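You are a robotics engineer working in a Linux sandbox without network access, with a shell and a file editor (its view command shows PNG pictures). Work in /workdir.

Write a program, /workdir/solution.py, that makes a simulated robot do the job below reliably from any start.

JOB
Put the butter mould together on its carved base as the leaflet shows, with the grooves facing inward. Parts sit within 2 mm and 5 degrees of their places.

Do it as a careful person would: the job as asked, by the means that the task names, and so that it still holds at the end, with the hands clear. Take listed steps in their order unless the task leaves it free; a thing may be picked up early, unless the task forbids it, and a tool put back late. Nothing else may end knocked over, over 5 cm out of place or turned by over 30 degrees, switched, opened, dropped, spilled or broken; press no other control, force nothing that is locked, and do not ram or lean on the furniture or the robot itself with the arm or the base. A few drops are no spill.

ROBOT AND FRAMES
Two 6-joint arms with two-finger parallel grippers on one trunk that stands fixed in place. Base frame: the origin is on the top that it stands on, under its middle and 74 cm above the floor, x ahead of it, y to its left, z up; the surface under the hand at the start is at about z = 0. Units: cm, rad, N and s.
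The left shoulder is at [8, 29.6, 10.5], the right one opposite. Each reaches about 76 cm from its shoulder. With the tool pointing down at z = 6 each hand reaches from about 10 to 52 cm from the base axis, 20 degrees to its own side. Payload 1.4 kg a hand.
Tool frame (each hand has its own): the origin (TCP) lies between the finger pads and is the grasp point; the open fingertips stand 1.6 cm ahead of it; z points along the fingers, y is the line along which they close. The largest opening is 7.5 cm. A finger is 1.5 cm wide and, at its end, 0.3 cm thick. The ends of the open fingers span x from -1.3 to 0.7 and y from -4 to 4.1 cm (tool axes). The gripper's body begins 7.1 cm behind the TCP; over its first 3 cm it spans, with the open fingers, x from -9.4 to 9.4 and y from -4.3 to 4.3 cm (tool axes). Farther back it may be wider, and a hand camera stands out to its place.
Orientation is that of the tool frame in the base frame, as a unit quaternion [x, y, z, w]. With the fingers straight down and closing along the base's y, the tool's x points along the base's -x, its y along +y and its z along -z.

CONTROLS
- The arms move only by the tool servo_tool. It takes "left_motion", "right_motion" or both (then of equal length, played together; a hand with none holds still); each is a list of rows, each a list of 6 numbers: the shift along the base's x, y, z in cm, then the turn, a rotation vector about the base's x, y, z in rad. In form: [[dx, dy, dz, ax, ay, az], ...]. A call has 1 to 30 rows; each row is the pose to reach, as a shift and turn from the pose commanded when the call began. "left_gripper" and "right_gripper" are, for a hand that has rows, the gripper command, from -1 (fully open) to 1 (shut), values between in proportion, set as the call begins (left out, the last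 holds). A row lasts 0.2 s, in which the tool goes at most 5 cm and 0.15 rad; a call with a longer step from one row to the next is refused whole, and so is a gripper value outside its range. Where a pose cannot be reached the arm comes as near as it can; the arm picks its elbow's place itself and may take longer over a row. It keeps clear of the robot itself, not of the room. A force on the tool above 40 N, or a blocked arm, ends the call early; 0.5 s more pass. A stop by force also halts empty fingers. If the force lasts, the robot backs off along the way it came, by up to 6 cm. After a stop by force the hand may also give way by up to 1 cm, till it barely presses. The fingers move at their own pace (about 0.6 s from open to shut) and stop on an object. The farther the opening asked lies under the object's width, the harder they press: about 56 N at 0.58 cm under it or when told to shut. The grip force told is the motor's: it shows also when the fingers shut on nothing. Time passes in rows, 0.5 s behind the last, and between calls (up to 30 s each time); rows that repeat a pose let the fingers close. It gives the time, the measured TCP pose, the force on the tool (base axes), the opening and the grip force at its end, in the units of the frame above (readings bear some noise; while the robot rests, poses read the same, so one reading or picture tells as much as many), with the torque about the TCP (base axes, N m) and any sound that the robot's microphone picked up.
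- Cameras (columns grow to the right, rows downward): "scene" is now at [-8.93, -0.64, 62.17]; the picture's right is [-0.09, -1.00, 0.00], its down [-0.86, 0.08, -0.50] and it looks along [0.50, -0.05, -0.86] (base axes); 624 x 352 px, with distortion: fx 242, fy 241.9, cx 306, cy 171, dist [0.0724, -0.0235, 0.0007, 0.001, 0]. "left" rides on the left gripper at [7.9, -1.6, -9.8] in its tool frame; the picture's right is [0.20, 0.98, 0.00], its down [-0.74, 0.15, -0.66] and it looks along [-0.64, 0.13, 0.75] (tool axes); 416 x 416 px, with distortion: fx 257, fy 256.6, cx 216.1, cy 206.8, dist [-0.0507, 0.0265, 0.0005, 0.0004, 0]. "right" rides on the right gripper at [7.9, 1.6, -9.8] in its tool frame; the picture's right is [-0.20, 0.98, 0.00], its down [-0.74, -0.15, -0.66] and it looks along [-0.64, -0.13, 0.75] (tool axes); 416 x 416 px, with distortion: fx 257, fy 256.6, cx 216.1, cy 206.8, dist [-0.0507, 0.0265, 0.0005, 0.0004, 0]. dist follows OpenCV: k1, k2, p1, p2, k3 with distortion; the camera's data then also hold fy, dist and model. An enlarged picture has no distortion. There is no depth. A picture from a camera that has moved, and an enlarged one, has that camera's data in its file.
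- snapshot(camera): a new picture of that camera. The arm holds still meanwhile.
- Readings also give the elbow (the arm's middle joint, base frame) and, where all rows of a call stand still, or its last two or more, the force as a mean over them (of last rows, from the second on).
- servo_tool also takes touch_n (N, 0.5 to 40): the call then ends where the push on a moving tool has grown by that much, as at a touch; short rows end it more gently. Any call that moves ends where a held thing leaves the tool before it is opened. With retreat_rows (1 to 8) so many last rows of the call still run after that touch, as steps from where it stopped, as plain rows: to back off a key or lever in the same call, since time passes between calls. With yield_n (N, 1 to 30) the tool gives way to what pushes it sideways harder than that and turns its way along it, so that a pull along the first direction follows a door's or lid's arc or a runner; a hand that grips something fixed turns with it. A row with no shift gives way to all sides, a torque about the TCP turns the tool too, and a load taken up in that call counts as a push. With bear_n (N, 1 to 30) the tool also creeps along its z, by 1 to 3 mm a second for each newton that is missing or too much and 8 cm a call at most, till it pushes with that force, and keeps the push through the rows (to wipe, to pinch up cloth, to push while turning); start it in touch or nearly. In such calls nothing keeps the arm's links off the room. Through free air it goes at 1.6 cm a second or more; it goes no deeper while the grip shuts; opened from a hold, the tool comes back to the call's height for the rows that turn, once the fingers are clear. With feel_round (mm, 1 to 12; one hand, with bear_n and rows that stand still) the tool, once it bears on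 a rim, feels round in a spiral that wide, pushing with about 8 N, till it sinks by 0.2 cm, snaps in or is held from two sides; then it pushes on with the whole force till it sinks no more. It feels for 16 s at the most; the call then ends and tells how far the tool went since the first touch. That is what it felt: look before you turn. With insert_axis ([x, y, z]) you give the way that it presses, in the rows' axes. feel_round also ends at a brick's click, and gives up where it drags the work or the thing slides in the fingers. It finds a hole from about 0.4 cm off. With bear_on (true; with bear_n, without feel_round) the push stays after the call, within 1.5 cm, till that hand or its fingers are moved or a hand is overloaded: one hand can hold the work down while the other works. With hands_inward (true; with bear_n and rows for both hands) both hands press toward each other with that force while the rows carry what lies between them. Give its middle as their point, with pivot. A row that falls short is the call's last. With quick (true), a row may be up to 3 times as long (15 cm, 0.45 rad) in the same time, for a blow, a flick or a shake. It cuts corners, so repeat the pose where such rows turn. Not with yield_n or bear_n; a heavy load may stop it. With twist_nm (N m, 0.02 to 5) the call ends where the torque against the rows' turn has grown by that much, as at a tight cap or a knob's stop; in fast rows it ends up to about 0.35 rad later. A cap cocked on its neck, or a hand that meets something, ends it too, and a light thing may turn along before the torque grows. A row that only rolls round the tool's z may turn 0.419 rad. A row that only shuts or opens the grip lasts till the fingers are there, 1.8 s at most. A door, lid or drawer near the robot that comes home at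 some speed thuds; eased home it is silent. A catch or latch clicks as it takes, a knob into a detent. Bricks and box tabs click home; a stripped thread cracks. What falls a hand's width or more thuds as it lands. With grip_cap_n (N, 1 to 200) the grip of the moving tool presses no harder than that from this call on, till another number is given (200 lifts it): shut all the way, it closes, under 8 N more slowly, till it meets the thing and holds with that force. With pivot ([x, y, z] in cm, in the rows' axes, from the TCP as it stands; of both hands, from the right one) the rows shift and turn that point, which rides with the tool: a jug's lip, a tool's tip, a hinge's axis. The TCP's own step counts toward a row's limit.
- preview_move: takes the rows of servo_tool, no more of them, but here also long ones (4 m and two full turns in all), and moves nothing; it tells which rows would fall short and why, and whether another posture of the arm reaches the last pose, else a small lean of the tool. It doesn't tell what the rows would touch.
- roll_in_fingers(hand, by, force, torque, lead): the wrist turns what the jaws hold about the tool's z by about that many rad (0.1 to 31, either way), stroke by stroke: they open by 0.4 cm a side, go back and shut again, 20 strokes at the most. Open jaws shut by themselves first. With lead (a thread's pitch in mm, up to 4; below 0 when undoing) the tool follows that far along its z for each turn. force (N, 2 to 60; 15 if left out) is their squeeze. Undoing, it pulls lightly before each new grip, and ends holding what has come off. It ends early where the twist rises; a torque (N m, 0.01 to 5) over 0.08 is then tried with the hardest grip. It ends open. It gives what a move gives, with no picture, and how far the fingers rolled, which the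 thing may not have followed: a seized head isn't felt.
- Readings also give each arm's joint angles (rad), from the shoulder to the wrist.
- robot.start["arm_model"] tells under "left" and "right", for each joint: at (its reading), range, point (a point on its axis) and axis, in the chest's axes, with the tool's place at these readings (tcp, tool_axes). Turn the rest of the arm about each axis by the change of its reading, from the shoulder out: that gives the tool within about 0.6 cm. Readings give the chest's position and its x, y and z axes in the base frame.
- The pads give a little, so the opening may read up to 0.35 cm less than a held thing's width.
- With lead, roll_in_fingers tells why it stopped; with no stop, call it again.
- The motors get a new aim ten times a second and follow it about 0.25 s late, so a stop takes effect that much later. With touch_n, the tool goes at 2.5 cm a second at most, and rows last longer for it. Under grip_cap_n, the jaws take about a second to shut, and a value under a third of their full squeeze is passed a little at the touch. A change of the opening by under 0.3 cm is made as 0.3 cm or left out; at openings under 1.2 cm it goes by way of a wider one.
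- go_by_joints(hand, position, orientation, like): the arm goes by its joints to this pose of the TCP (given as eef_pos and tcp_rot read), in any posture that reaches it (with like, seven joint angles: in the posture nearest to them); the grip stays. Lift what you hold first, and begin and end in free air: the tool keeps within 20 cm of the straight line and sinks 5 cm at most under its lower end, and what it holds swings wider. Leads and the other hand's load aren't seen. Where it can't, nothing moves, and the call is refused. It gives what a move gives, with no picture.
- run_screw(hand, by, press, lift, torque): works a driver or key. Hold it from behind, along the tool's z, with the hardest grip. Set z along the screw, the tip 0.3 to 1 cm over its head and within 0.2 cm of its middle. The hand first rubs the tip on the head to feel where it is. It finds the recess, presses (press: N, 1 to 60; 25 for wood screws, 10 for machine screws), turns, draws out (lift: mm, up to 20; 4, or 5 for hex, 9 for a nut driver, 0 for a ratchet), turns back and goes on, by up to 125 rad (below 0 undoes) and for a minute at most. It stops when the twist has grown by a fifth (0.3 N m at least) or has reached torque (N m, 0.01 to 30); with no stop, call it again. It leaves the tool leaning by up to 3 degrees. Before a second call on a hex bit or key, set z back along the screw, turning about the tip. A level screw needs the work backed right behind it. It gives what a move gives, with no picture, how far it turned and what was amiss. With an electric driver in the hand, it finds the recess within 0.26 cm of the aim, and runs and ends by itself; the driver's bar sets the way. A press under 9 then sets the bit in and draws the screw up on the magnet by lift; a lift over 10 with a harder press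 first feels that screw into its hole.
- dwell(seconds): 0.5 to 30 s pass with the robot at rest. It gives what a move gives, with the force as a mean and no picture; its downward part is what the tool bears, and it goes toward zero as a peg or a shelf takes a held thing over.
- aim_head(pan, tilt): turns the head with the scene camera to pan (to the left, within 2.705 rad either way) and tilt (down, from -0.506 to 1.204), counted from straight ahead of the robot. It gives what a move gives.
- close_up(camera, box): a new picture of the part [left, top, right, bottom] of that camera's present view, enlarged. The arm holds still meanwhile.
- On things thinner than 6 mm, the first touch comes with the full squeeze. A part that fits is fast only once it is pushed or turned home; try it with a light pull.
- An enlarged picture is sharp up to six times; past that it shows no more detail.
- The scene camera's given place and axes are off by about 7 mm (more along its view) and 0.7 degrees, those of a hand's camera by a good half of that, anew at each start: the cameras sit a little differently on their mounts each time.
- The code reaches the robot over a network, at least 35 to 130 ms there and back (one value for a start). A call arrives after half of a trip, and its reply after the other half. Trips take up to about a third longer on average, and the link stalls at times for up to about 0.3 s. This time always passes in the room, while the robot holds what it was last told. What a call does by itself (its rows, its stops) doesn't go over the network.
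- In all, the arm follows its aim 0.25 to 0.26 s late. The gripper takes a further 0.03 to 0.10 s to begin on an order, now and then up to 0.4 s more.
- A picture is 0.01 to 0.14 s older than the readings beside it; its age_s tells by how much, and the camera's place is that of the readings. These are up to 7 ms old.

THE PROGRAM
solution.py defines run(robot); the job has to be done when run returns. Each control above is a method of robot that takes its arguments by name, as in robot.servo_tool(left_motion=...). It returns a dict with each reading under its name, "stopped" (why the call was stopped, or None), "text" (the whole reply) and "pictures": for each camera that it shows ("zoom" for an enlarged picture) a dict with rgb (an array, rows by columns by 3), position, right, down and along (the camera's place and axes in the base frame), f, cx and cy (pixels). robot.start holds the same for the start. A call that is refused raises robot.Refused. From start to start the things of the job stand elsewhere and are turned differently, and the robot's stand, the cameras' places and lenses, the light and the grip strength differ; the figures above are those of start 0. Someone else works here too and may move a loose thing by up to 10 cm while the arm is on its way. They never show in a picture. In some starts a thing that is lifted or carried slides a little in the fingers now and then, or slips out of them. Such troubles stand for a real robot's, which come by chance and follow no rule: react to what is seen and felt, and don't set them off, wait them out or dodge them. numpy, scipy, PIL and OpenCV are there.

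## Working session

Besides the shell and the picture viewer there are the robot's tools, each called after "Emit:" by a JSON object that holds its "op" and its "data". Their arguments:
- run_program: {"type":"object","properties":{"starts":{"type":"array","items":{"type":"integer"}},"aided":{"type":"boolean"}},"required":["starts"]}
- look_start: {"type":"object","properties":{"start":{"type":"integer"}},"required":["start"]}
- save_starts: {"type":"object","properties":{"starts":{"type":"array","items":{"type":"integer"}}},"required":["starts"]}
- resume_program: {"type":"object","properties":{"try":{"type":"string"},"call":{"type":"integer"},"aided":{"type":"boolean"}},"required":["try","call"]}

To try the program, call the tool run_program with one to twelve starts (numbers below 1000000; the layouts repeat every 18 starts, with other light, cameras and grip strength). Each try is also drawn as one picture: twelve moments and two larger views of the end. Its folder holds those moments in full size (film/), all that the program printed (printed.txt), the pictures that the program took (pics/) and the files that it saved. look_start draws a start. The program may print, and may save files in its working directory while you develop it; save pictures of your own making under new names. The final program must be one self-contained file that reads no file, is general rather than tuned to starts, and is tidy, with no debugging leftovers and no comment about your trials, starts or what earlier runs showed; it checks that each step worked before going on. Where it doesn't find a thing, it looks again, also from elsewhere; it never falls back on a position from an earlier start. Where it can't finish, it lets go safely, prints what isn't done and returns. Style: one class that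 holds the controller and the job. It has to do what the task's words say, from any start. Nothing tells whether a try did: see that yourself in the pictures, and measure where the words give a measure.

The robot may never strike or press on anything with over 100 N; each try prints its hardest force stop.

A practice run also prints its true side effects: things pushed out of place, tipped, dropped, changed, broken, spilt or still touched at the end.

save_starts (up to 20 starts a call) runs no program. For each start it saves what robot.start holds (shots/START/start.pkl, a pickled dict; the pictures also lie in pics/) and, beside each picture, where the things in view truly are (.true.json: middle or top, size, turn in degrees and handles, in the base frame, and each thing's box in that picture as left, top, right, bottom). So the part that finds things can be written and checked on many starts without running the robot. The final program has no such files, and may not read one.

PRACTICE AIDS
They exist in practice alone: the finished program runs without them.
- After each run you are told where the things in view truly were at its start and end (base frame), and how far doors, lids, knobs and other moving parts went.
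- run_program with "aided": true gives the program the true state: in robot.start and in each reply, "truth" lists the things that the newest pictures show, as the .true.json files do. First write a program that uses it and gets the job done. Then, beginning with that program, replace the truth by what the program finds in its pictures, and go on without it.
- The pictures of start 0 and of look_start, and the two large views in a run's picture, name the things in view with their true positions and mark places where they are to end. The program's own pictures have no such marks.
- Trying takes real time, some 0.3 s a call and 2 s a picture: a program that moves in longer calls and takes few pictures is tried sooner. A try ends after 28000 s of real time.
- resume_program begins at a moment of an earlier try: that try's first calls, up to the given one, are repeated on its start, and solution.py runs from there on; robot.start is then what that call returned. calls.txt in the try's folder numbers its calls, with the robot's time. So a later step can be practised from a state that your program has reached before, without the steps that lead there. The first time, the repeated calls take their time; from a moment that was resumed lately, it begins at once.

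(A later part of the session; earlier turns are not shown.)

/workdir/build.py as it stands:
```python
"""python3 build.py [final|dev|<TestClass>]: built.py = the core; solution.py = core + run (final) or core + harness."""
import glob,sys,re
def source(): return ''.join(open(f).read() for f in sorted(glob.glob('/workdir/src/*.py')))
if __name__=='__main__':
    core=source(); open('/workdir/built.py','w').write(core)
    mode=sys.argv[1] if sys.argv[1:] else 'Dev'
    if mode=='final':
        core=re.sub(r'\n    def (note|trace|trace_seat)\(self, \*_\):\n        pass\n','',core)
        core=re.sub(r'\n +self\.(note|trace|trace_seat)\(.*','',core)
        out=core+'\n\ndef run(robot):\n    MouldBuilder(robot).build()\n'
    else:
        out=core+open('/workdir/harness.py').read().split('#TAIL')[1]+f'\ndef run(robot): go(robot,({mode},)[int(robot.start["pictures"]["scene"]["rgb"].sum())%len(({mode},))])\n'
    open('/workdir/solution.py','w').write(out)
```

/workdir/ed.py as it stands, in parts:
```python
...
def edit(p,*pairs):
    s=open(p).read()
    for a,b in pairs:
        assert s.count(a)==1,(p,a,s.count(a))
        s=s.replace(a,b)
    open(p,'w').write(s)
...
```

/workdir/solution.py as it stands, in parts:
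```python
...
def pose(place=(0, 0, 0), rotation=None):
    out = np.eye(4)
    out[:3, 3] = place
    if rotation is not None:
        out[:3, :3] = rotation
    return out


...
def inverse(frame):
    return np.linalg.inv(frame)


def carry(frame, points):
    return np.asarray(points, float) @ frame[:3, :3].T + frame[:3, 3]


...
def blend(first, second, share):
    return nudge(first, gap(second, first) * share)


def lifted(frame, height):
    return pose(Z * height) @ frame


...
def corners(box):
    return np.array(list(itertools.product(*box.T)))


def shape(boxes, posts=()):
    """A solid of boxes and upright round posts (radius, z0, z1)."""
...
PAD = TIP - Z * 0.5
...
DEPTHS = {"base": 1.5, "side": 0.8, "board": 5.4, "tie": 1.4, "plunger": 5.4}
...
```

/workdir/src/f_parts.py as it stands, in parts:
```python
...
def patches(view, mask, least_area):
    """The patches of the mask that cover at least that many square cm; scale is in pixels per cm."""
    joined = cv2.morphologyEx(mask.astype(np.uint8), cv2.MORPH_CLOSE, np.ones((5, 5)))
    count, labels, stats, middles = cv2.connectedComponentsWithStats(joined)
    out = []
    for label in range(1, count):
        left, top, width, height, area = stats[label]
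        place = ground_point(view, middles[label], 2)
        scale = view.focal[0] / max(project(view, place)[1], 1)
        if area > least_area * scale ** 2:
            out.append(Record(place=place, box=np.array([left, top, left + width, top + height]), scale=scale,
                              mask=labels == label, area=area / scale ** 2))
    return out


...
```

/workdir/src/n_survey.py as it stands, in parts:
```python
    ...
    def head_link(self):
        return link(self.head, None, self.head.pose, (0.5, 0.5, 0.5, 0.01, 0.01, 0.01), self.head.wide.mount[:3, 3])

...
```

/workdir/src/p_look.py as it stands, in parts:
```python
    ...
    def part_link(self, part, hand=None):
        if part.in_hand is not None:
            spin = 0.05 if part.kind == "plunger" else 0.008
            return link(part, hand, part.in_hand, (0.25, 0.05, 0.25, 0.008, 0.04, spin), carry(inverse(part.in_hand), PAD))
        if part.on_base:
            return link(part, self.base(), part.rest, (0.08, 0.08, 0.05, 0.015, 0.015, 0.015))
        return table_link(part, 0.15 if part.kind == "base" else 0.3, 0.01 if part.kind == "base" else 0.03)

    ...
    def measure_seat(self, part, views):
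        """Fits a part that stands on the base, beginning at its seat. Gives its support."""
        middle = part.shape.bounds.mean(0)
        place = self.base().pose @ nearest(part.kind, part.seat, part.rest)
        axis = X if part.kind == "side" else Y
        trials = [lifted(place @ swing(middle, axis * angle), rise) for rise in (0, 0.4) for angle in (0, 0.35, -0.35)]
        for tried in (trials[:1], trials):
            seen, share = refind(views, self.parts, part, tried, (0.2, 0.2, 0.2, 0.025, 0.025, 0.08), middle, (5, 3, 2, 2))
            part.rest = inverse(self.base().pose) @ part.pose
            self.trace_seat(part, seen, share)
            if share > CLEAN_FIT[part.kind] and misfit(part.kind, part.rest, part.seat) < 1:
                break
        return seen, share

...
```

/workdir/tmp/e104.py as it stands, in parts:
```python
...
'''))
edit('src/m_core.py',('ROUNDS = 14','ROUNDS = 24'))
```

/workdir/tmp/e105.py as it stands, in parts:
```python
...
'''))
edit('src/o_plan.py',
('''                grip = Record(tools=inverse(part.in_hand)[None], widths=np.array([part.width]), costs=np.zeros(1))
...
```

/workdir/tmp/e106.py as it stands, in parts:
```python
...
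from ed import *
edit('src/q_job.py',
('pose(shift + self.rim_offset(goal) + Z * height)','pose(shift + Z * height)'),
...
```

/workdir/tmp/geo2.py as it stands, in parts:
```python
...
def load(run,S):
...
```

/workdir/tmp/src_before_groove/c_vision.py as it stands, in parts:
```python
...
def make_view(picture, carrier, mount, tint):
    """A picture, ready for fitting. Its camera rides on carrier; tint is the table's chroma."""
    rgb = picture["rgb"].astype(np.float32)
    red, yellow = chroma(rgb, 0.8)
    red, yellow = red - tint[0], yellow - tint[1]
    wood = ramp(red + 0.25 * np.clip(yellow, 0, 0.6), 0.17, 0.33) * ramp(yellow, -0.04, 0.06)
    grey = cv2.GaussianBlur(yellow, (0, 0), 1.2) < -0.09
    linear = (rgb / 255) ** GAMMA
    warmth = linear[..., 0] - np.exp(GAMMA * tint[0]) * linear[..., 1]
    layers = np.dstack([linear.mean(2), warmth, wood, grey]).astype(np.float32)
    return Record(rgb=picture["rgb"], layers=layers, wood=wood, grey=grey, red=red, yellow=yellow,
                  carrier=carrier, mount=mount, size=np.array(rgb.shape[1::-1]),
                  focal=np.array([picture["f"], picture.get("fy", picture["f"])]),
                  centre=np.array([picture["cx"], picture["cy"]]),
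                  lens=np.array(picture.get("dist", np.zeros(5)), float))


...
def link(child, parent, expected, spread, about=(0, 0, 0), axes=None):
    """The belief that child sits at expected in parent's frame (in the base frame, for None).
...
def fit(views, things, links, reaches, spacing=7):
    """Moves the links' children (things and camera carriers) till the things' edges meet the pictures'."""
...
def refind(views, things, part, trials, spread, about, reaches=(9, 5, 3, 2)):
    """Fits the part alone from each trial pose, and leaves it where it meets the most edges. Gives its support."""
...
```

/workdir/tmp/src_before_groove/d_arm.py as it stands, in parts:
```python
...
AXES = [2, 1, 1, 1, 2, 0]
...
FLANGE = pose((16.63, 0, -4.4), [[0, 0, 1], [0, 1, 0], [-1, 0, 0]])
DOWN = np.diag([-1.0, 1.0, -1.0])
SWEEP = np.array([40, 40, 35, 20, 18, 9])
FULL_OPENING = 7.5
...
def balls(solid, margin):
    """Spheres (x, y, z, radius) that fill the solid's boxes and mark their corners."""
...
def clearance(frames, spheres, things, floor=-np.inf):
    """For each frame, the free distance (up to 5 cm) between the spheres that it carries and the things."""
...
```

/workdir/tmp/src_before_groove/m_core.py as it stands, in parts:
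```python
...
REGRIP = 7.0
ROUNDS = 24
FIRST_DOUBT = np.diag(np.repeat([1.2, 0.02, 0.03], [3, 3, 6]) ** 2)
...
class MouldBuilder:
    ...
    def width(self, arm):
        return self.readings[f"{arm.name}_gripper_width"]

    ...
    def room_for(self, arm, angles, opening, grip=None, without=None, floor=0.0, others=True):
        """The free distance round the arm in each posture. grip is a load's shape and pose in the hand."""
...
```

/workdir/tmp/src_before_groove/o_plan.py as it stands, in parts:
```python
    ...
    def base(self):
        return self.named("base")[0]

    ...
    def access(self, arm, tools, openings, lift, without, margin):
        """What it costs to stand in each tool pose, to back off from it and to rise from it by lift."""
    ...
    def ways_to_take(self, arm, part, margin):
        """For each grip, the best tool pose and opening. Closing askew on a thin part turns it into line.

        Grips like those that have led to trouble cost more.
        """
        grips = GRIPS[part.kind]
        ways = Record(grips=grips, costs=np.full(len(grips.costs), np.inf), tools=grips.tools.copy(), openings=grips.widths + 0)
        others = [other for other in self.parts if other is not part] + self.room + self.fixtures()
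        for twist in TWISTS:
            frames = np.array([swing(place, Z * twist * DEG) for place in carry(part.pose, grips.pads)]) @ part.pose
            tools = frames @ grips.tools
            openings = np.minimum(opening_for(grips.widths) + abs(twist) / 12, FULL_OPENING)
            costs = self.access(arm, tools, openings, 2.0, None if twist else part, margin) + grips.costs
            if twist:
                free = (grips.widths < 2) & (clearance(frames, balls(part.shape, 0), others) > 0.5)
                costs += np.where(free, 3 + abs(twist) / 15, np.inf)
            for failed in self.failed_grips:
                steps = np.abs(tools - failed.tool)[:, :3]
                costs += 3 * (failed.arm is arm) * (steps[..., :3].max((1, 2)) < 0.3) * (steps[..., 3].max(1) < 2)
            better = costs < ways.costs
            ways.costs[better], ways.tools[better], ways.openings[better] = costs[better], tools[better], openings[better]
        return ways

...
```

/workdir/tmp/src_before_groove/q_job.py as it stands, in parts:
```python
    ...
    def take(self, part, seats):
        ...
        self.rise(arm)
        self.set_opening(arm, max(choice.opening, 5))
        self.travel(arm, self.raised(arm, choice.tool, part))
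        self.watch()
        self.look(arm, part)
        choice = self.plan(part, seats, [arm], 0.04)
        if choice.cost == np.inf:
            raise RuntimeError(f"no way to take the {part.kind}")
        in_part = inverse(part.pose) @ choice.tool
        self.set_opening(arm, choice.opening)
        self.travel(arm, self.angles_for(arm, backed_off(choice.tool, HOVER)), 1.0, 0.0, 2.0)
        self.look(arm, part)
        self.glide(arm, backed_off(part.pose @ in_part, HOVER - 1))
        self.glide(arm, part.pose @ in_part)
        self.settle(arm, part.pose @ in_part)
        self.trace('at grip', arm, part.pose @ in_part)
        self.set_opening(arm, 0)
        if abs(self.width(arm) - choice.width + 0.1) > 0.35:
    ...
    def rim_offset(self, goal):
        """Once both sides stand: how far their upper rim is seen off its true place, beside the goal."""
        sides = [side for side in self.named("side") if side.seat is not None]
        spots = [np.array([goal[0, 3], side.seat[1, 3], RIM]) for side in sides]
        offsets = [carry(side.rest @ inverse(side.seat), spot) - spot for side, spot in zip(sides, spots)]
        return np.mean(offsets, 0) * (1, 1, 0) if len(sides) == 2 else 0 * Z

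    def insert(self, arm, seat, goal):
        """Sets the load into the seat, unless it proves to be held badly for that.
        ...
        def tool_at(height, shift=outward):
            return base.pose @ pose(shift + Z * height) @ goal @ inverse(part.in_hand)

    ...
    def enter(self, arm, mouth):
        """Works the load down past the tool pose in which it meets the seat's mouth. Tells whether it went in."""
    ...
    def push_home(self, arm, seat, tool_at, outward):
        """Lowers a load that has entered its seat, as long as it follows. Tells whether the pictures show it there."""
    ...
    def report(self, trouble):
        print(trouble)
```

```bash
cd /workdir && grep -n -E "TEST|TROUBLE|plan tie|survey|at grip" runs/024_start133/dev.txt | sed -n '14,60p' | cut -c1-250; grep -E "TROUBLE|plan tie|at grip" runs/024_start133/dev.txt | tail -22 | cut -c1-200
```

```text
104:220 324s plan tie at [37.74  3.8 ] n=1 left cost 1.0 slant 8 twist 0 pad [0.  0.  2.2] -> seat [7.4 0.  5.8]
106:225 334s plan tie at [37.66  3.79] n=1 left cost 1.0 slant 8 twist 0 pad [0.  0.  2.2] -> seat [7.4 0.  5.8]
108:231 345s at grip [-0.6 0.5 -1.2 | 0.35 -0.01 0.06] F [0.2, -0.6, 0.1] w 3.1
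109:235 351s TEST drop tie 9.8
110:238 354s TROUBLE the tie slipped out of the fingers
111:244 358s survey: side(42.1,20.3,4.7)S board(49.1,19.7,5.1)S tie(31.6,10.4,1.3) plunger(30.4,38.1,4.2) board(39.7,26.7,5.1)S side(46.6,26.1,4.7)S base(44.4,23.2,1.2) tie(34.5,5.4,1.3)T180
112:244 358s plan tie at [31.57 10.45] n=1 left cost 2.0 slant 15 twist 0 pad [0.  0.  2.4] -> seat [7.4 0.  5.8]
113:244 358s plan tie at [31.57 10.45] n=1 left cost 2.8 slant 22 twist 0 pad [0.  0.  2.2] -> seat [-7.4  0.   5.8]
114:244 358s plan tie at [34.53  5.4 ] n=1 right cost 23.1 slant 165 twist -40 pad [ 0.  -3.8  1.9] -> rest [ 26.06 -19.22   4.85]
115:244 358s plan tie at [34.53  5.4 ] n=1 right cost 25.0 slant 165 twist -40 pad [ 0.  -3.8  1.9] -> rest [ 19.68 -14.29   4.85]
116:244 358s plan tie at [31.57 10.45] n=1 left cost 2.8 slant 22 twist 0 pad [0.  0.  2.2] -> seat [-7.4  0.   5.8]
118:248 370s plan tie at [31.52 10.51] n=1 left cost 2.5 slant 23 twist 0 pad [0.  0.  2.2] -> seat [-7.4  0.   5.8]
120:256 390s at grip [-0.9 0.7 1.2 | 0.13 -0.13 -0.25] F [-0.1, 0.5, 0.4] w 3.13
121:258 396s TROUBLE the fingers missed the tie
122:267 406s survey: side(42.2,20.3,4.7)S board(49.1,19.7,5.1)S tie(31.6,10.5,1.3) plunger(30.4,38.1,4.2) board(39.8,26.7,5.1)S side(46.6,26.1,4.7)S base(44.4,23.2,1.2) tie(36.0,7.2,1.3)T180
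123:267 406s plan tie at [31.6  10.51] n=1 left cost 1.3 slant 7 twist 0 pad [0.  0.  2.2] -> seat [7.4 0.  5.8]
124:267 406s plan tie at [31.6  10.51] n=1 left cost 2.3 slant 23 twist 0 pad [0.  0.  2.2] -> seat [-7.4  0.   5.8]
125:267 406s plan tie none
126:267 406s plan tie none
127:267 406s plan tie at [31.6  10.51] n=1 left cost 1.3 slant 7 twist 0 pad [0.  0.  2.2] -> seat [7.4 0.  5.8]
129:272 421s plan tie at [31.5 10.5] n=1 left cost 1.3 slant 7 twist 0 pad [0.  0.  2.2] -> seat [7.4 0.  5.8]
131:278 432s at grip [-0.1 0.9 0.8 | 0.21 -0.18 0.07] F [1.2, 0.2, 0.0] w 3.1
132:280 438s TROUBLE the fingers missed the tie
133:290 448s survey: side(42.2,20.2,4.7)S board(49.1,19.7,5.1)S tie(31.5,10.6,1.3) plunger(30.4,38.0,4.2) board(39.8,26.6,5.1)S side(46.7,26.0,4.7)S base(44.5,23.2,1.2) tie(35.8,7.3,1.3)T180
134:290 448s plan tie at [31.51 10.56] n=1 left cost 1.2 slant 8 twist 0 pad [0.  0.  2.2] -> seat [7.4 0.  5.8]
135:290 448s plan tie at [31.51 10.56] n=1 left cost 2.2 slant 23 twist 0 pad [0.  0.  2.2] -> seat [-7.4  0.   5.8]
136:290 448s plan tie none
137:290 448s plan tie none
138:290 448s plan tie at [31.51 10.56] n=1 left cost 1.2 slant 8 twist 0 pad [0.  0.  2.2] -> seat [7.4 0.  5.8]
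140:294 459s plan tie at [31.45 10.66] n=1 left cost 1.2 slant 8 twist 0 pad [0.  0.  2.2] -> seat [7.4 0.  5.8]
142:300 470s at grip [-0.5 -1.2 1.3 | -0.18 -0.07 -0.08] F [0.9, 0.0, -0.2] w 3.1
143:302 477s TROUBLE the fingers missed the tie
144:310 484s survey: side(42.2,20.2,4.7)S board(49.2,19.7,5.1)S tie(31.4,10.6,1.3) plunger(30.4,38.0,4.2) board(39.8,26.7,5.1)S side(46.7,26.1,4.7)S base(44.5,23.2,1.2) tie(35.9,7.3,1.3)T180
145:310 484s plan tie at [31.42 10.64] n=1 left cost 2.3 slant 23 twist 0 pad [0.  0.  2.2] -> seat [7.4 0.  5.8]
146:310 484s plan tie at [31.42 10.64] n=1 left cost 2.7 slant 23 twist 0 pad [0.  0.  2.6] -> seat [-7.4  0.   5.8]
147:310 484s plan tie none
148:310 484s plan tie none
149:310 484s plan tie at [31.42 10.64] n=1 left cost 2.3 slant 23 twist 0 pad [0.  0.  2.2] -> seat [7.4 0.  5.8]
151:315 498s plan tie at [31.31 10.64] n=1 left cost 2.2 slant 23 twist 0 pad [0.  0.  2.2] -> seat [7.4 0.  5.8]
155:321 509s at grip [-0.2 -0.6 1.3 | 0.02 -0.13 0.01] F [0.8, -0.3, 0.5] w 3.1
156:323 516s TROUBLE the fingers missed the tie
157:333 525s survey: side(42.2,20.2,4.7)S board(49.1,19.7,5.1)S tie(31.3,10.7,1.3) plunger(30.4,38.0,4.2) board(39.8,26.7,5.1)S side(46.6,26.1,4.7)S base(44.5,23.1,1.2) tie(35.8,7.4,1.3)T180
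158:333 525s plan tie at [31.33 10.7 ] n=1 left cost 2.8 slant 30 twist 0 pad [0.  0.  2.2] -> seat [7.4 0.  5.8]
159:333 525s plan tie at [31.33 10.7 ] n=1 left cost 3.6 slant 30 twist 0 pad [0.  0.  2.4] -> seat [-7.4  0.   5.8]
160:333 525s plan tie none
161:333 525s plan tie none
162:333 525s plan tie at [31.33 10.7 ] n=1 left cost 2.8 slant 30 twist 0 pad [0.  0.  2.2] -> seat [7.4 0.  5.8]
663 1133s plan tie at [ 25.49 -10.7 ] n=1 left cost 1.0 slant 7 twist 0 pad [0.  0.  2.2] -> seat [7.4 0.  5.8]
671 1152s plan tie at [ 25.56 -10.78] n=1 left cost 1.0 slant 7 twist 0 pad [0.  0.  2.2] -> seat [7.4 0.  5.8]
677 1163s at grip [-0.9 1.1 -1.5 | 0.22 -0.04 -0.19] F [-0.6, 1.4, -0.5] w 3.1
679 1165s plan tie at [ 25.36 -10.59] n=1 left cost 0.6 slant 7 twist -0 pad [0.  0.  2.2] -> seat [7.4 0.  5.8]
700 1195s plan tie at [34.41  7.94] n=1 right cost 20.6 slant 165 twist 0 pad [0.  3.8 1.9] -> rest [26.51 20.68  4.85]
706 1207s plan tie at [34.39  7.91] n=1 right cost 22.5 slant 165 twist 0 pad [0.  3.8 1.9] -> rest [ 18.12 -15.79   4.85]
712 1218s at grip [-0.6 0.4 3.5 | 0.27 -0.09 0.20] F [-0.3, -0.6, 2.1] w 3.06
714 1220s plan tie at [34.18  7.57] n=1 right cost 17.0 slant 165 twist 0 pad [0.  3.8 1.9] -> rest [16.14  8.87  4.85]
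717 1228s TROUBLE the tie slipped out of the fingers
724 1235s plan tie at [10.2  14.83] n=1 right cost 17.3 slant 165 twist 0 pad [ 0.  -3.8  1.9] -> rest [28.45 -7.22  4.85]
730 1248s plan tie at [10.31 14.93] n=1 right cost 17.3 slant 165 twist 0 pad [ 0.  -3.8  1.9] -> rest [24.91 -7.73  4.85]
736 1259s at grip [0.1 -0.2 -0.3 | 0.20 0.03 -0.10] F [0.4, 1.3, 1.4] w 3.13
738 1261s plan tie at [10.32 14.3 ] n=1 right cost 15.2 slant 165 twist 0 pad [ 0.  -3.8  1.9] -> rest [30.12 -9.79  4.85]
752 1284s plan tie at [31.01 -9.55] n=1 left cost 12.8 slant 38 twist 0 pad [0.  0.  2.2] -> rest [44. 52. -0.]
760 1301s plan tie at [31.15 -9.67] n=1 left cost 13.6 slant 38 twist 0 pad [0.  0.  2.2] -> rest [43.  46.5 -0. ]
767 1313s at grip [0.1 2.2 -0.0 | -0.26 -0.41 0.16] F [-1.3, 0.8, -0.5] w 3.13
769 1316s plan tie at [30.86 -8.78] n=1 left cost 9.6 slant 38 twist 0 pad [0.  0.  2.2] -> rest [24.5 12.5 -0. ]
784 1336s plan tie at [24.37 12.75] n=1 left cost 2.6 slant 22 twist 0 pad [0.  0.  2.6] -> seat [-7.4  0.   5.8]
789 1342s plan tie at [24.29 12.69] n=1 left cost 2.6 slant 22 twist 0 pad [0.  0.  2.6] -> seat [-7.4  0.   5.8]
795 1352s at grip [-0.9 3.4 0.2 | 0.13 0.27 -0.15] F [0.1, -0.7, -0.8] w 3.06
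797 1355s plan tie at [24.09 13.52] n=1 left cost 1.6 slant 22 twist 0 pad [ 0.  -0.   2.6] -> seat [-7.4  0.   5.8]
829 1406s at grip [-1.3 2.3 -0.2 | -0.03 -0.36 -0.07] F [-1.0, -0.4, -0.7] w 5.04
```

```bash
cd /workdir && cat > tmp/e3.py <<'E'
import sys; sys.path.insert(0,'/workdir')
from ed import *
edit('src/o_plan.py',('''                steps = np.abs(tools - failed.tool)[:, :3]
                costs += 3 * (failed.arm is arm) * (steps[..., :3].max((1, 2)) < 0.3) * (steps[..., 3].max(1) < 2)
''','''                steps = np.abs((tools - failed.tool) @ pose(PAD))[:, :3]
                same_way = (failed.arm is arm) & (steps[..., :3].max((1, 2)) < 0.3)
                costs += (steps[..., 3].max(1) < 1.5) * (2 + 2 * same_way)
'''))
edit('src/q_job.py',('''        in_part = inverse(part.pose) @ choice.tool
''','''        self.last_grip, in_part = choice, inverse(part.pose) @ choice.tool
'''))
edit('src/m_core.py',('ROUNDS = 24','ROUNDS = 30'))
edit('build.py',('''        out=core+'\\n\\ndef run''','''        core=core.replace('\\n    def report(self, trouble):\\n        print(trouble)\\n','').replace('self.report(','print(')
        out=core+'\\n\\ndef run'''))
E
python3 tmp/e3.py; python3 build.py final; awk 'length>120{print FILENAME": "FNR": "$0}' src/*.py; python3 - <<'E'
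import ast,re,collections
s=open('/workdir/solution.py').read(); t=ast.parse(s)
names=[n.name for n in ast.walk(t) if isinstance(n,ast.FunctionDef)]+[x.id for n in t.body if isinstance(n,ast.Assign) for y in n.targets for x in ast.walk(y) if isinstance(x,ast.Name)]
for n in names:
    if len(re.findall(r'\b'+n+r'\b',s))<2: print('unused',n)
attrs=collections.Counter(n.attr for n in ast.walk(t) if isinstance(n,ast.Attribute) and isinstance(n.ctx,ast.Load))
st={n.attr for n in ast.walk(t) if isinstance(n,ast.Attribute) and isinstance(n.ctx,ast.Store)}|{k.arg for n in ast.walk(t) if isinstance(n,ast.Call) and getattr(n.func,'id','')=='Record' for k in n.keywords}
print('never read',[a for a in st if a and not attrs[a]])
E
python3 -m pyflakes solution.py 2>&1 | head
```

```text
src/c_vision.py: 129:             half = np.maximum(middle ** 2 + ((boxes[post, 1, 0] - shrink) ** 2 - start[:2] @ start[:2]) / square, 0) ** 0.5
src/f_parts.py: 141:             merit = seen * (part.share - 0.5) * 4 / patch.scale + (5 * view.wood[inside] - 4).sum() / patch.scale ** 2 / 2
src/m_core.py: 85:         return self.room_for(arm, angles, self.width(arm), Record(shape=arm.load.shape, pose=arm.load.in_hand), floor=floor)
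src/m_core.py: 174:             points = (inverse(tools[usable] @ arm.mount) @ subject.pose)[:, :3] @ np.c_[corners(subject.shape.bounds), [1] * 8].T
src/n_survey.py: 118:         return [part for part, mask in masks if (table & mask).sum() > (0.25 if part.kind == "base" else 0.55) * mask.sum()]
src/o_plan.py: 17:         costs = 60 * np.maximum(0.25 - free, 0) ** 2 + 200 * np.maximum(margin - free, 0) + 2 * (1 + stations[0][..., 2, 2])
src/o_plan.py: 37:         ways = Record(grips=grips, costs=np.full(len(grips.costs), np.inf), tools=grips.tools.copy(), openings=grips.widths + 0)
src/o_plan.py: 52:             ways.costs[better], ways.tools[better], ways.openings[better] = costs[better], tools[better], openings[better]
src/o_plan.py: 59:         own = np.where((slant < 0.55) & ~over_side, 8 * slant + 100 * np.maximum(slant - 0.22, 0) + 2 * grips.costs, np.inf)
src/o_plan.py: 61:                                            grips.widths + 0.6, DEPTHS[part.kind] + 0.5, part, margin) for seat in seats])
src/o_plan.py: 130:                     if self.access(arm, (option.goal @ option.grip)[None], np.array([option.width + 1]), 4, part, margin)[0] < np.inf:
src/o_plan.py: 156:             free = clearance(np.array([blend(base.pose, place, s) for s in (0.25, 0.5, 0.75, 1)]), balls(base.shape, 0), others)
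src/p_look.py: 22:         joints = [np.r_[np.cross(frame[:3, axis], place - frame[:3, 3]), frame[:3, axis]] for frame, axis in zip(frames, AXES)]
src/p_look.py: 38:             return link(part, hand, part.in_hand, (0.25, 0.05, 0.25, 0.008, 0.04, spin), carry(inverse(part.in_hand), PAD))
src/p_look.py: 54:         links = [bond] + [self.part_link(part, bond.child) for part in self.parts] + [self.head_link()] * (len(views) - 1)
src/p_look.py: 167:             seen, share = refind(views, self.parts, part, tried, (0.2, 0.2, 0.2, 0.025, 0.025, 0.08), middle, (5, 3, 2, 2))
src/q_job.py: 148:             if self.enter(arm, tool_at(depth, shift + self.rim_offset(goal))) and self.push_home(arm, seat, tool_at, outward):
unused run
unused __init__
unused DOWN
never read ['area', 'rgb']
python3.13: No module named pyflakes
```

```bash
cd /workdir && cat > tmp/e4.py <<'E'
import sys; sys.path.insert(0,'/workdir')
from ed import *
edit('src/d_arm.py',('DOWN = np.diag([-1.0, 1.0, -1.0])\n',''))
edit('src/c_vision.py',('''            half = np.maximum(middle ** 2 + ((boxes[post, 1, 0] - shrink) ** 2 - start[:2] @ start[:2]) / square, 0) ** 0.5
''','''            radius = boxes[post, 1, 0] - shrink
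            half = np.maximum(middle ** 2 + (radius ** 2 - start[:2] @ start[:2]) / square, 0) ** 0.5
'''),('''    return Record(rgb=picture["rgb"], layers''','''    return Record(rgb=picture["rgb"], layers'''))
edit('src/f_parts.py',('''            merit = seen * (part.share - 0.5) * 4 / patch.scale + (5 * view.wood[inside] - 4).sum() / patch.scale ** 2 / 2
''','''            covered = (5 * view.wood[inside] - 4).sum() / patch.scale ** 2
            merit = seen * (part.share - 0.5) * 4 / patch.scale + covered / 2
'''),('''                              mask=labels == label, area=area / scale ** 2))''','''                              mask=labels == label))'''))
edit('src/m_core.py',('''        return self.room_for(arm, angles, self.width(arm), Record(shape=arm.load.shape, pose=arm.load.in_hand), floor=floor)
''','''        grip = Record(shape=arm.load.shape, pose=arm.load.in_hand)
        return self.room_for(arm, angles, self.width(arm), grip, floor=floor)
'''),('''            points = (inverse(tools[usable] @ arm.mount) @ subject.pose)[:, :3] @ np.c_[corners(subject.shape.bounds), [1] * 8].T
''','''            box = np.c_[corners(subject.shape.bounds), np.ones(8)].T
            points = (inverse(tools[usable] @ arm.mount) @ subject.pose)[:, :3] @ box
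'''))
edit('src/n_survey.py',('''        return [part for part, mask in masks if (table & mask).sum() > (0.25 if part.kind == "base" else 0.55) * mask.sum()]
''','''        return [part for part, mask in masks
                if (table & mask).sum() > (0.25 if part.kind == "base" else 0.55) * mask.sum()]
'''))
edit('src/o_plan.py',(''' + 200 * np.maximum(margin - free, 0) + 2 * (1 + stations[0][..., 2, 2])
''',''' + 200 * np.maximum(margin - free, 0)
        costs += 2 * (1 + stations[0][..., 2, 2])
'''),
('''np.inf), tools=grips.tools.copy(), openings=grips.widths + 0)''','''np.inf), tools=grips.tools.copy(),
                      openings=grips.widths.copy())'''),
('''            ways.costs[better], ways.tools[better], ways.openings[better] = costs[better], tools[better], openings[better]
''','''            ways.costs[better], ways.tools[better] = costs[better], tools[better]
            ways.openings[better] = openings[better]
'''),
('''        own = np.where((slant < 0.55) & ~over_side, 8 * slant + 100 * np.maximum(slant - 0.22, 0) + 2 * grips.costs, np.inf)
        return np.array([own + self.access(arm, lifted(self.base().pose @ seat, 0.1) @ grips.tools,
                                           grips.widths + 0.6, DEPTHS[part.kind] + 0.5, part, margin) for seat in seats])
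''','''        own = 8 * slant + 100 * np.maximum(slant - 0.22, 0) + 2 * grips.costs
        own[(slant >= 0.55) | over_side] = np.inf
        stations = [lifted(self.base().pose @ seat, 0.1) @ grips.tools for seat in seats]
        return np.array([own + self.access(arm, tools, grips.widths + 0.6, DEPTHS[part.kind] + 0.5, part, margin)
                         for tools in stations])
'''),
('''                    if self.access(arm, (option.goal @ option.grip)[None], np.array([option.width + 1]), 4, part, margin)[0] < np.inf:
''','''                    tools, openings = (option.goal @ option.grip)[None], np.array([option.width + 1])
                    if self.access(arm, tools, openings, 4, part, margin)[0] < np.inf:
'''),
('''            free = clearance(np.array([blend(base.pose, place, s) for s in (0.25, 0.5, 0.75, 1)]), balls(base.shape, 0), others)
''','''            path = np.array([blend(base.pose, place, share) for share in (0.25, 0.5, 0.75, 1)])
            free = clearance(path, balls(base.shape, 0), others)
'''))
edit('src/p_look.py',('''frame[:3, axis]] for frame, axis in zip(frames, AXES)]''','''frame[:3, axis]]
                  for frame, axis in zip(frames, AXES)]'''),
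('''            return link(part, hand, part.in_hand, (0.25, 0.05, 0.25, 0.008, 0.04, spin), carry(inverse(part.in_hand), PAD))
''','''            pads = carry(inverse(part.in_hand), PAD)
            return link(part, hand, part.in_hand, (0.25, 0.05, 0.25, 0.008, 0.04, spin), pads)
'''),
('''        links = [bond] + [self.part_link(part, bond.child) for part in self.parts] + [self.head_link()] * (len(views) - 1)
        return fit(views, self.parts, links, reaches)
''','''        links = [bond] + [self.part_link(part, bond.child) for part in self.parts]
        return fit(views, self.parts, links + [self.head_link()] * (len(views) - 1), reaches)
'''),
('''        for tried in (trials[:1], trials):
            seen, share = refind(views, self.parts, part, tried, (0.2, 0.2, 0.2, 0.025, 0.025, 0.08), middle, (5, 3, 2, 2))
''','''        spread = (0.2, 0.2, 0.2, 0.025, 0.025, 0.08)
        for tried in (trials[:1], trials):
            seen, share = refind(views, self.parts, part, tried, spread, middle, (5, 3, 2, 2))
'''))
edit('src/q_job.py',('''            if self.enter(arm, tool_at(depth, shift + self.rim_offset(goal))) and self.push_home(arm, seat, tool_at, outward):
''','''            mouth = tool_at(depth, shift + self.rim_offset(goal))
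            if self.enter(arm, mouth) and self.push_home(arm, seat, tool_at, outward):
'''))
edit('build.py',('''        out=core+'\\n\\ndef run''','''        core=core.replace('rgb=picture["rgb"], ','')
        out=core+'\\n\\ndef run'''))
E
python3 tmp/e4.py; python3 build.py final; awk 'length>120{print FILENAME": "FNR": "$0}' solution.py; python3 -c "import solution"; python3 build.py Dev; cat show.sh; cat check.py; ls runs/024_start124
```

```text
#!/bin/bash
# show.sh RUN [pattern]: condensed dev log
grep -v '^  File\|^    \|^$' /workdir/runs/$1/dev.txt | sed -E 's/ (tie|board|side|plunger|base):([0-9]+),(0\.[7-9][0-9]|1\.00)//g' | grep -E "${2:-.}" | cut -c1-200
"""check.py RUNPREFIX: compact summary of dev logs"""
import sys,glob,re,pickle
for d in sorted(glob.glob(f'/workdir/runs/{sys.argv[1]}_start*'),key=lambda d:int(d.split('start')[1])):
    L=open(d+'/dev.txt').read().splitlines()
    c=lambda p:sum(bool(re.search(p,l)) for l in L)
    F=max(max(abs(float(x)) for x in re.search(r'F \[(.*?)\]',l).group(1).split(',')) for l in L if ' F [' in l)
    print(d.split('start')[1],'takes',c('at grip'),'hovers',c('hover seen'),'wiggles',c('wiggled'),'downs',c('down seen'),'rests',c('put down'),'refind',c('sw=-1'),'Fmax',F,[l.split('TROUBLE')[0].split()[0]+l.split('TROUBLE')[1] for l in L if 'TROUBLE' in l][:4])
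calls.txt
dev.txt
film
film.png
log.pkl
look001.jpg
look002.jpg
look003.jpg
look004.jpg
look005.jpg
look006.jpg
look007.jpg
look008.jpg
look009.jpg
look010.jpg
look011.jpg
look012.jpg
look013.jpg
look014.jpg
look015.jpg
look016.jpg
look017.jpg
look018.jpg
look019.jpg
look020.jpg
look021.jpg
look022.jpg
look023.jpg
look024.jpg
look025.jpg
look026.jpg
look027.jpg
look028.jpg
look029.jpg
look030.jpg
look031.jpg
look032.jpg
look033.jpg
look034.jpg
look035.jpg
look036.jpg
look037.jpg
look038.jpg
look039.jpg
look040.jpg
look041.jpg
look042.jpg
look043.jpg
look044.jpg
look045.jpg
look046.jpg
look047.jpg
look048.jpg
look049.jpg
look050.jpg
look051.jpg
look052.jpg
look053.jpg
look054.jpg
look055.jpg
look056.jpg
look057.jpg
look058.jpg
look059.jpg
look060.jpg
look061.jpg
look062.jpg
look063.jpg
look064.jpg
look065.jpg
look066.jpg
look067.jpg
look068.jpg
look069.jpg
look070.jpg
look071.jpg
look072.jpg
look073.jpg
look074.jpg
look075.jpg
look076.jpg
look077.jpg
look078.jpg
look079.jpg
look080.jpg
look081.jpg
look082.jpg
look083.jpg
look084.jpg
look085.jpg
look086.jpg
look087.jpg
look088.jpg
look089.jpg
look090.jpg
look091.jpg
look092.jpg
look093.jpg
look094.jpg
look095.jpg
look096.jpg
look097.jpg
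look098.jpg
look099.jpg
look100.jpg
look101.jpg
look102.jpg
look103.jpg
look104.jpg
look105.jpg
look106.jpg
look107.jpg
look108.jpg
look109.jpg
look110.jpg
look111.jpg
look112.jpg
look113.jpg
look114.jpg
look115.jpg
look116.jpg
look117.jpg
look118.jpg
look119.jpg
look120.jpg
look121.jpg
look122.jpg
look123.jpg
look124.jpg
look125.jpg
look126.jpg
look127.jpg
look128.jpg
look129.jpg
look130.jpg
look131.jpg
look132.jpg
look133.jpg
look134.jpg
look135.jpg
look136.jpg
look137.jpg
look138.jpg
look139.jpg
look140.jpg
look141.jpg
look142.jpg
look143.jpg
look144.jpg
look145.jpg
look146.jpg
look147.jpg
look148.jpg
look149.jpg
look150.jpg
look151.jpg
look152.jpg
look153.jpg
look154.jpg
look155.jpg
look156.jpg
look157.jpg
look158.jpg
look159.jpg
look160.jpg
look161.jpg
look162.jpg
look163.jpg
look164.jpg
look165.jpg
look166.jpg
look167.jpg
look168.jpg
look169.jpg
look170.jpg
look171.jpg
look172.jpg
look173.jpg
look174.jpg
look175.jpg
look176.jpg
look177.jpg
look178.jpg
look179.jpg
look180.jpg
look181.jpg
look182.jpg
look183.jpg
look184.jpg
look185.jpg
look186.jpg
look187.jpg
look188.jpg
look189.jpg
look190.jpg
look191.jpg
look192.jpg
look193.jpg
look194.jpg
look195.jpg
look196.jpg
look197.jpg
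look198.jpg
look199.jpg
look200.jpg
look201.jpg
look202.jpg
look203.jpg
look204.jpg
look205.jpg
look206.jpg
look207.jpg
look208.jpg
look209.jpg
look210.jpg
look211.jpg
look212.jpg
look213.jpg
look214.jpg
look215.jpg
look216.jpg
look217.jpg
look218.jpg
look219.jpg
look220.jpg
look221.jpg
look222.jpg
look223.jpg
look224.jpg
look225.jpg
look226.jpg
look227.jpg
look228.jpg
look229.jpg
look230.jpg
look231.jpg
look232.jpg
look233.jpg
look234.jpg
look235.jpg
look236.jpg
look237.jpg
look238.jpg
look239.jpg
pics
printed.txt
snaps.pkl
solution.py
```

```bash
cd /workdir && python3 build.py final && tail -5 solution.py && cp solution.py tmp/final_v1.py
```

```text
        self.give_up()


def run(robot):
    MouldBuilder(robot).build()
```

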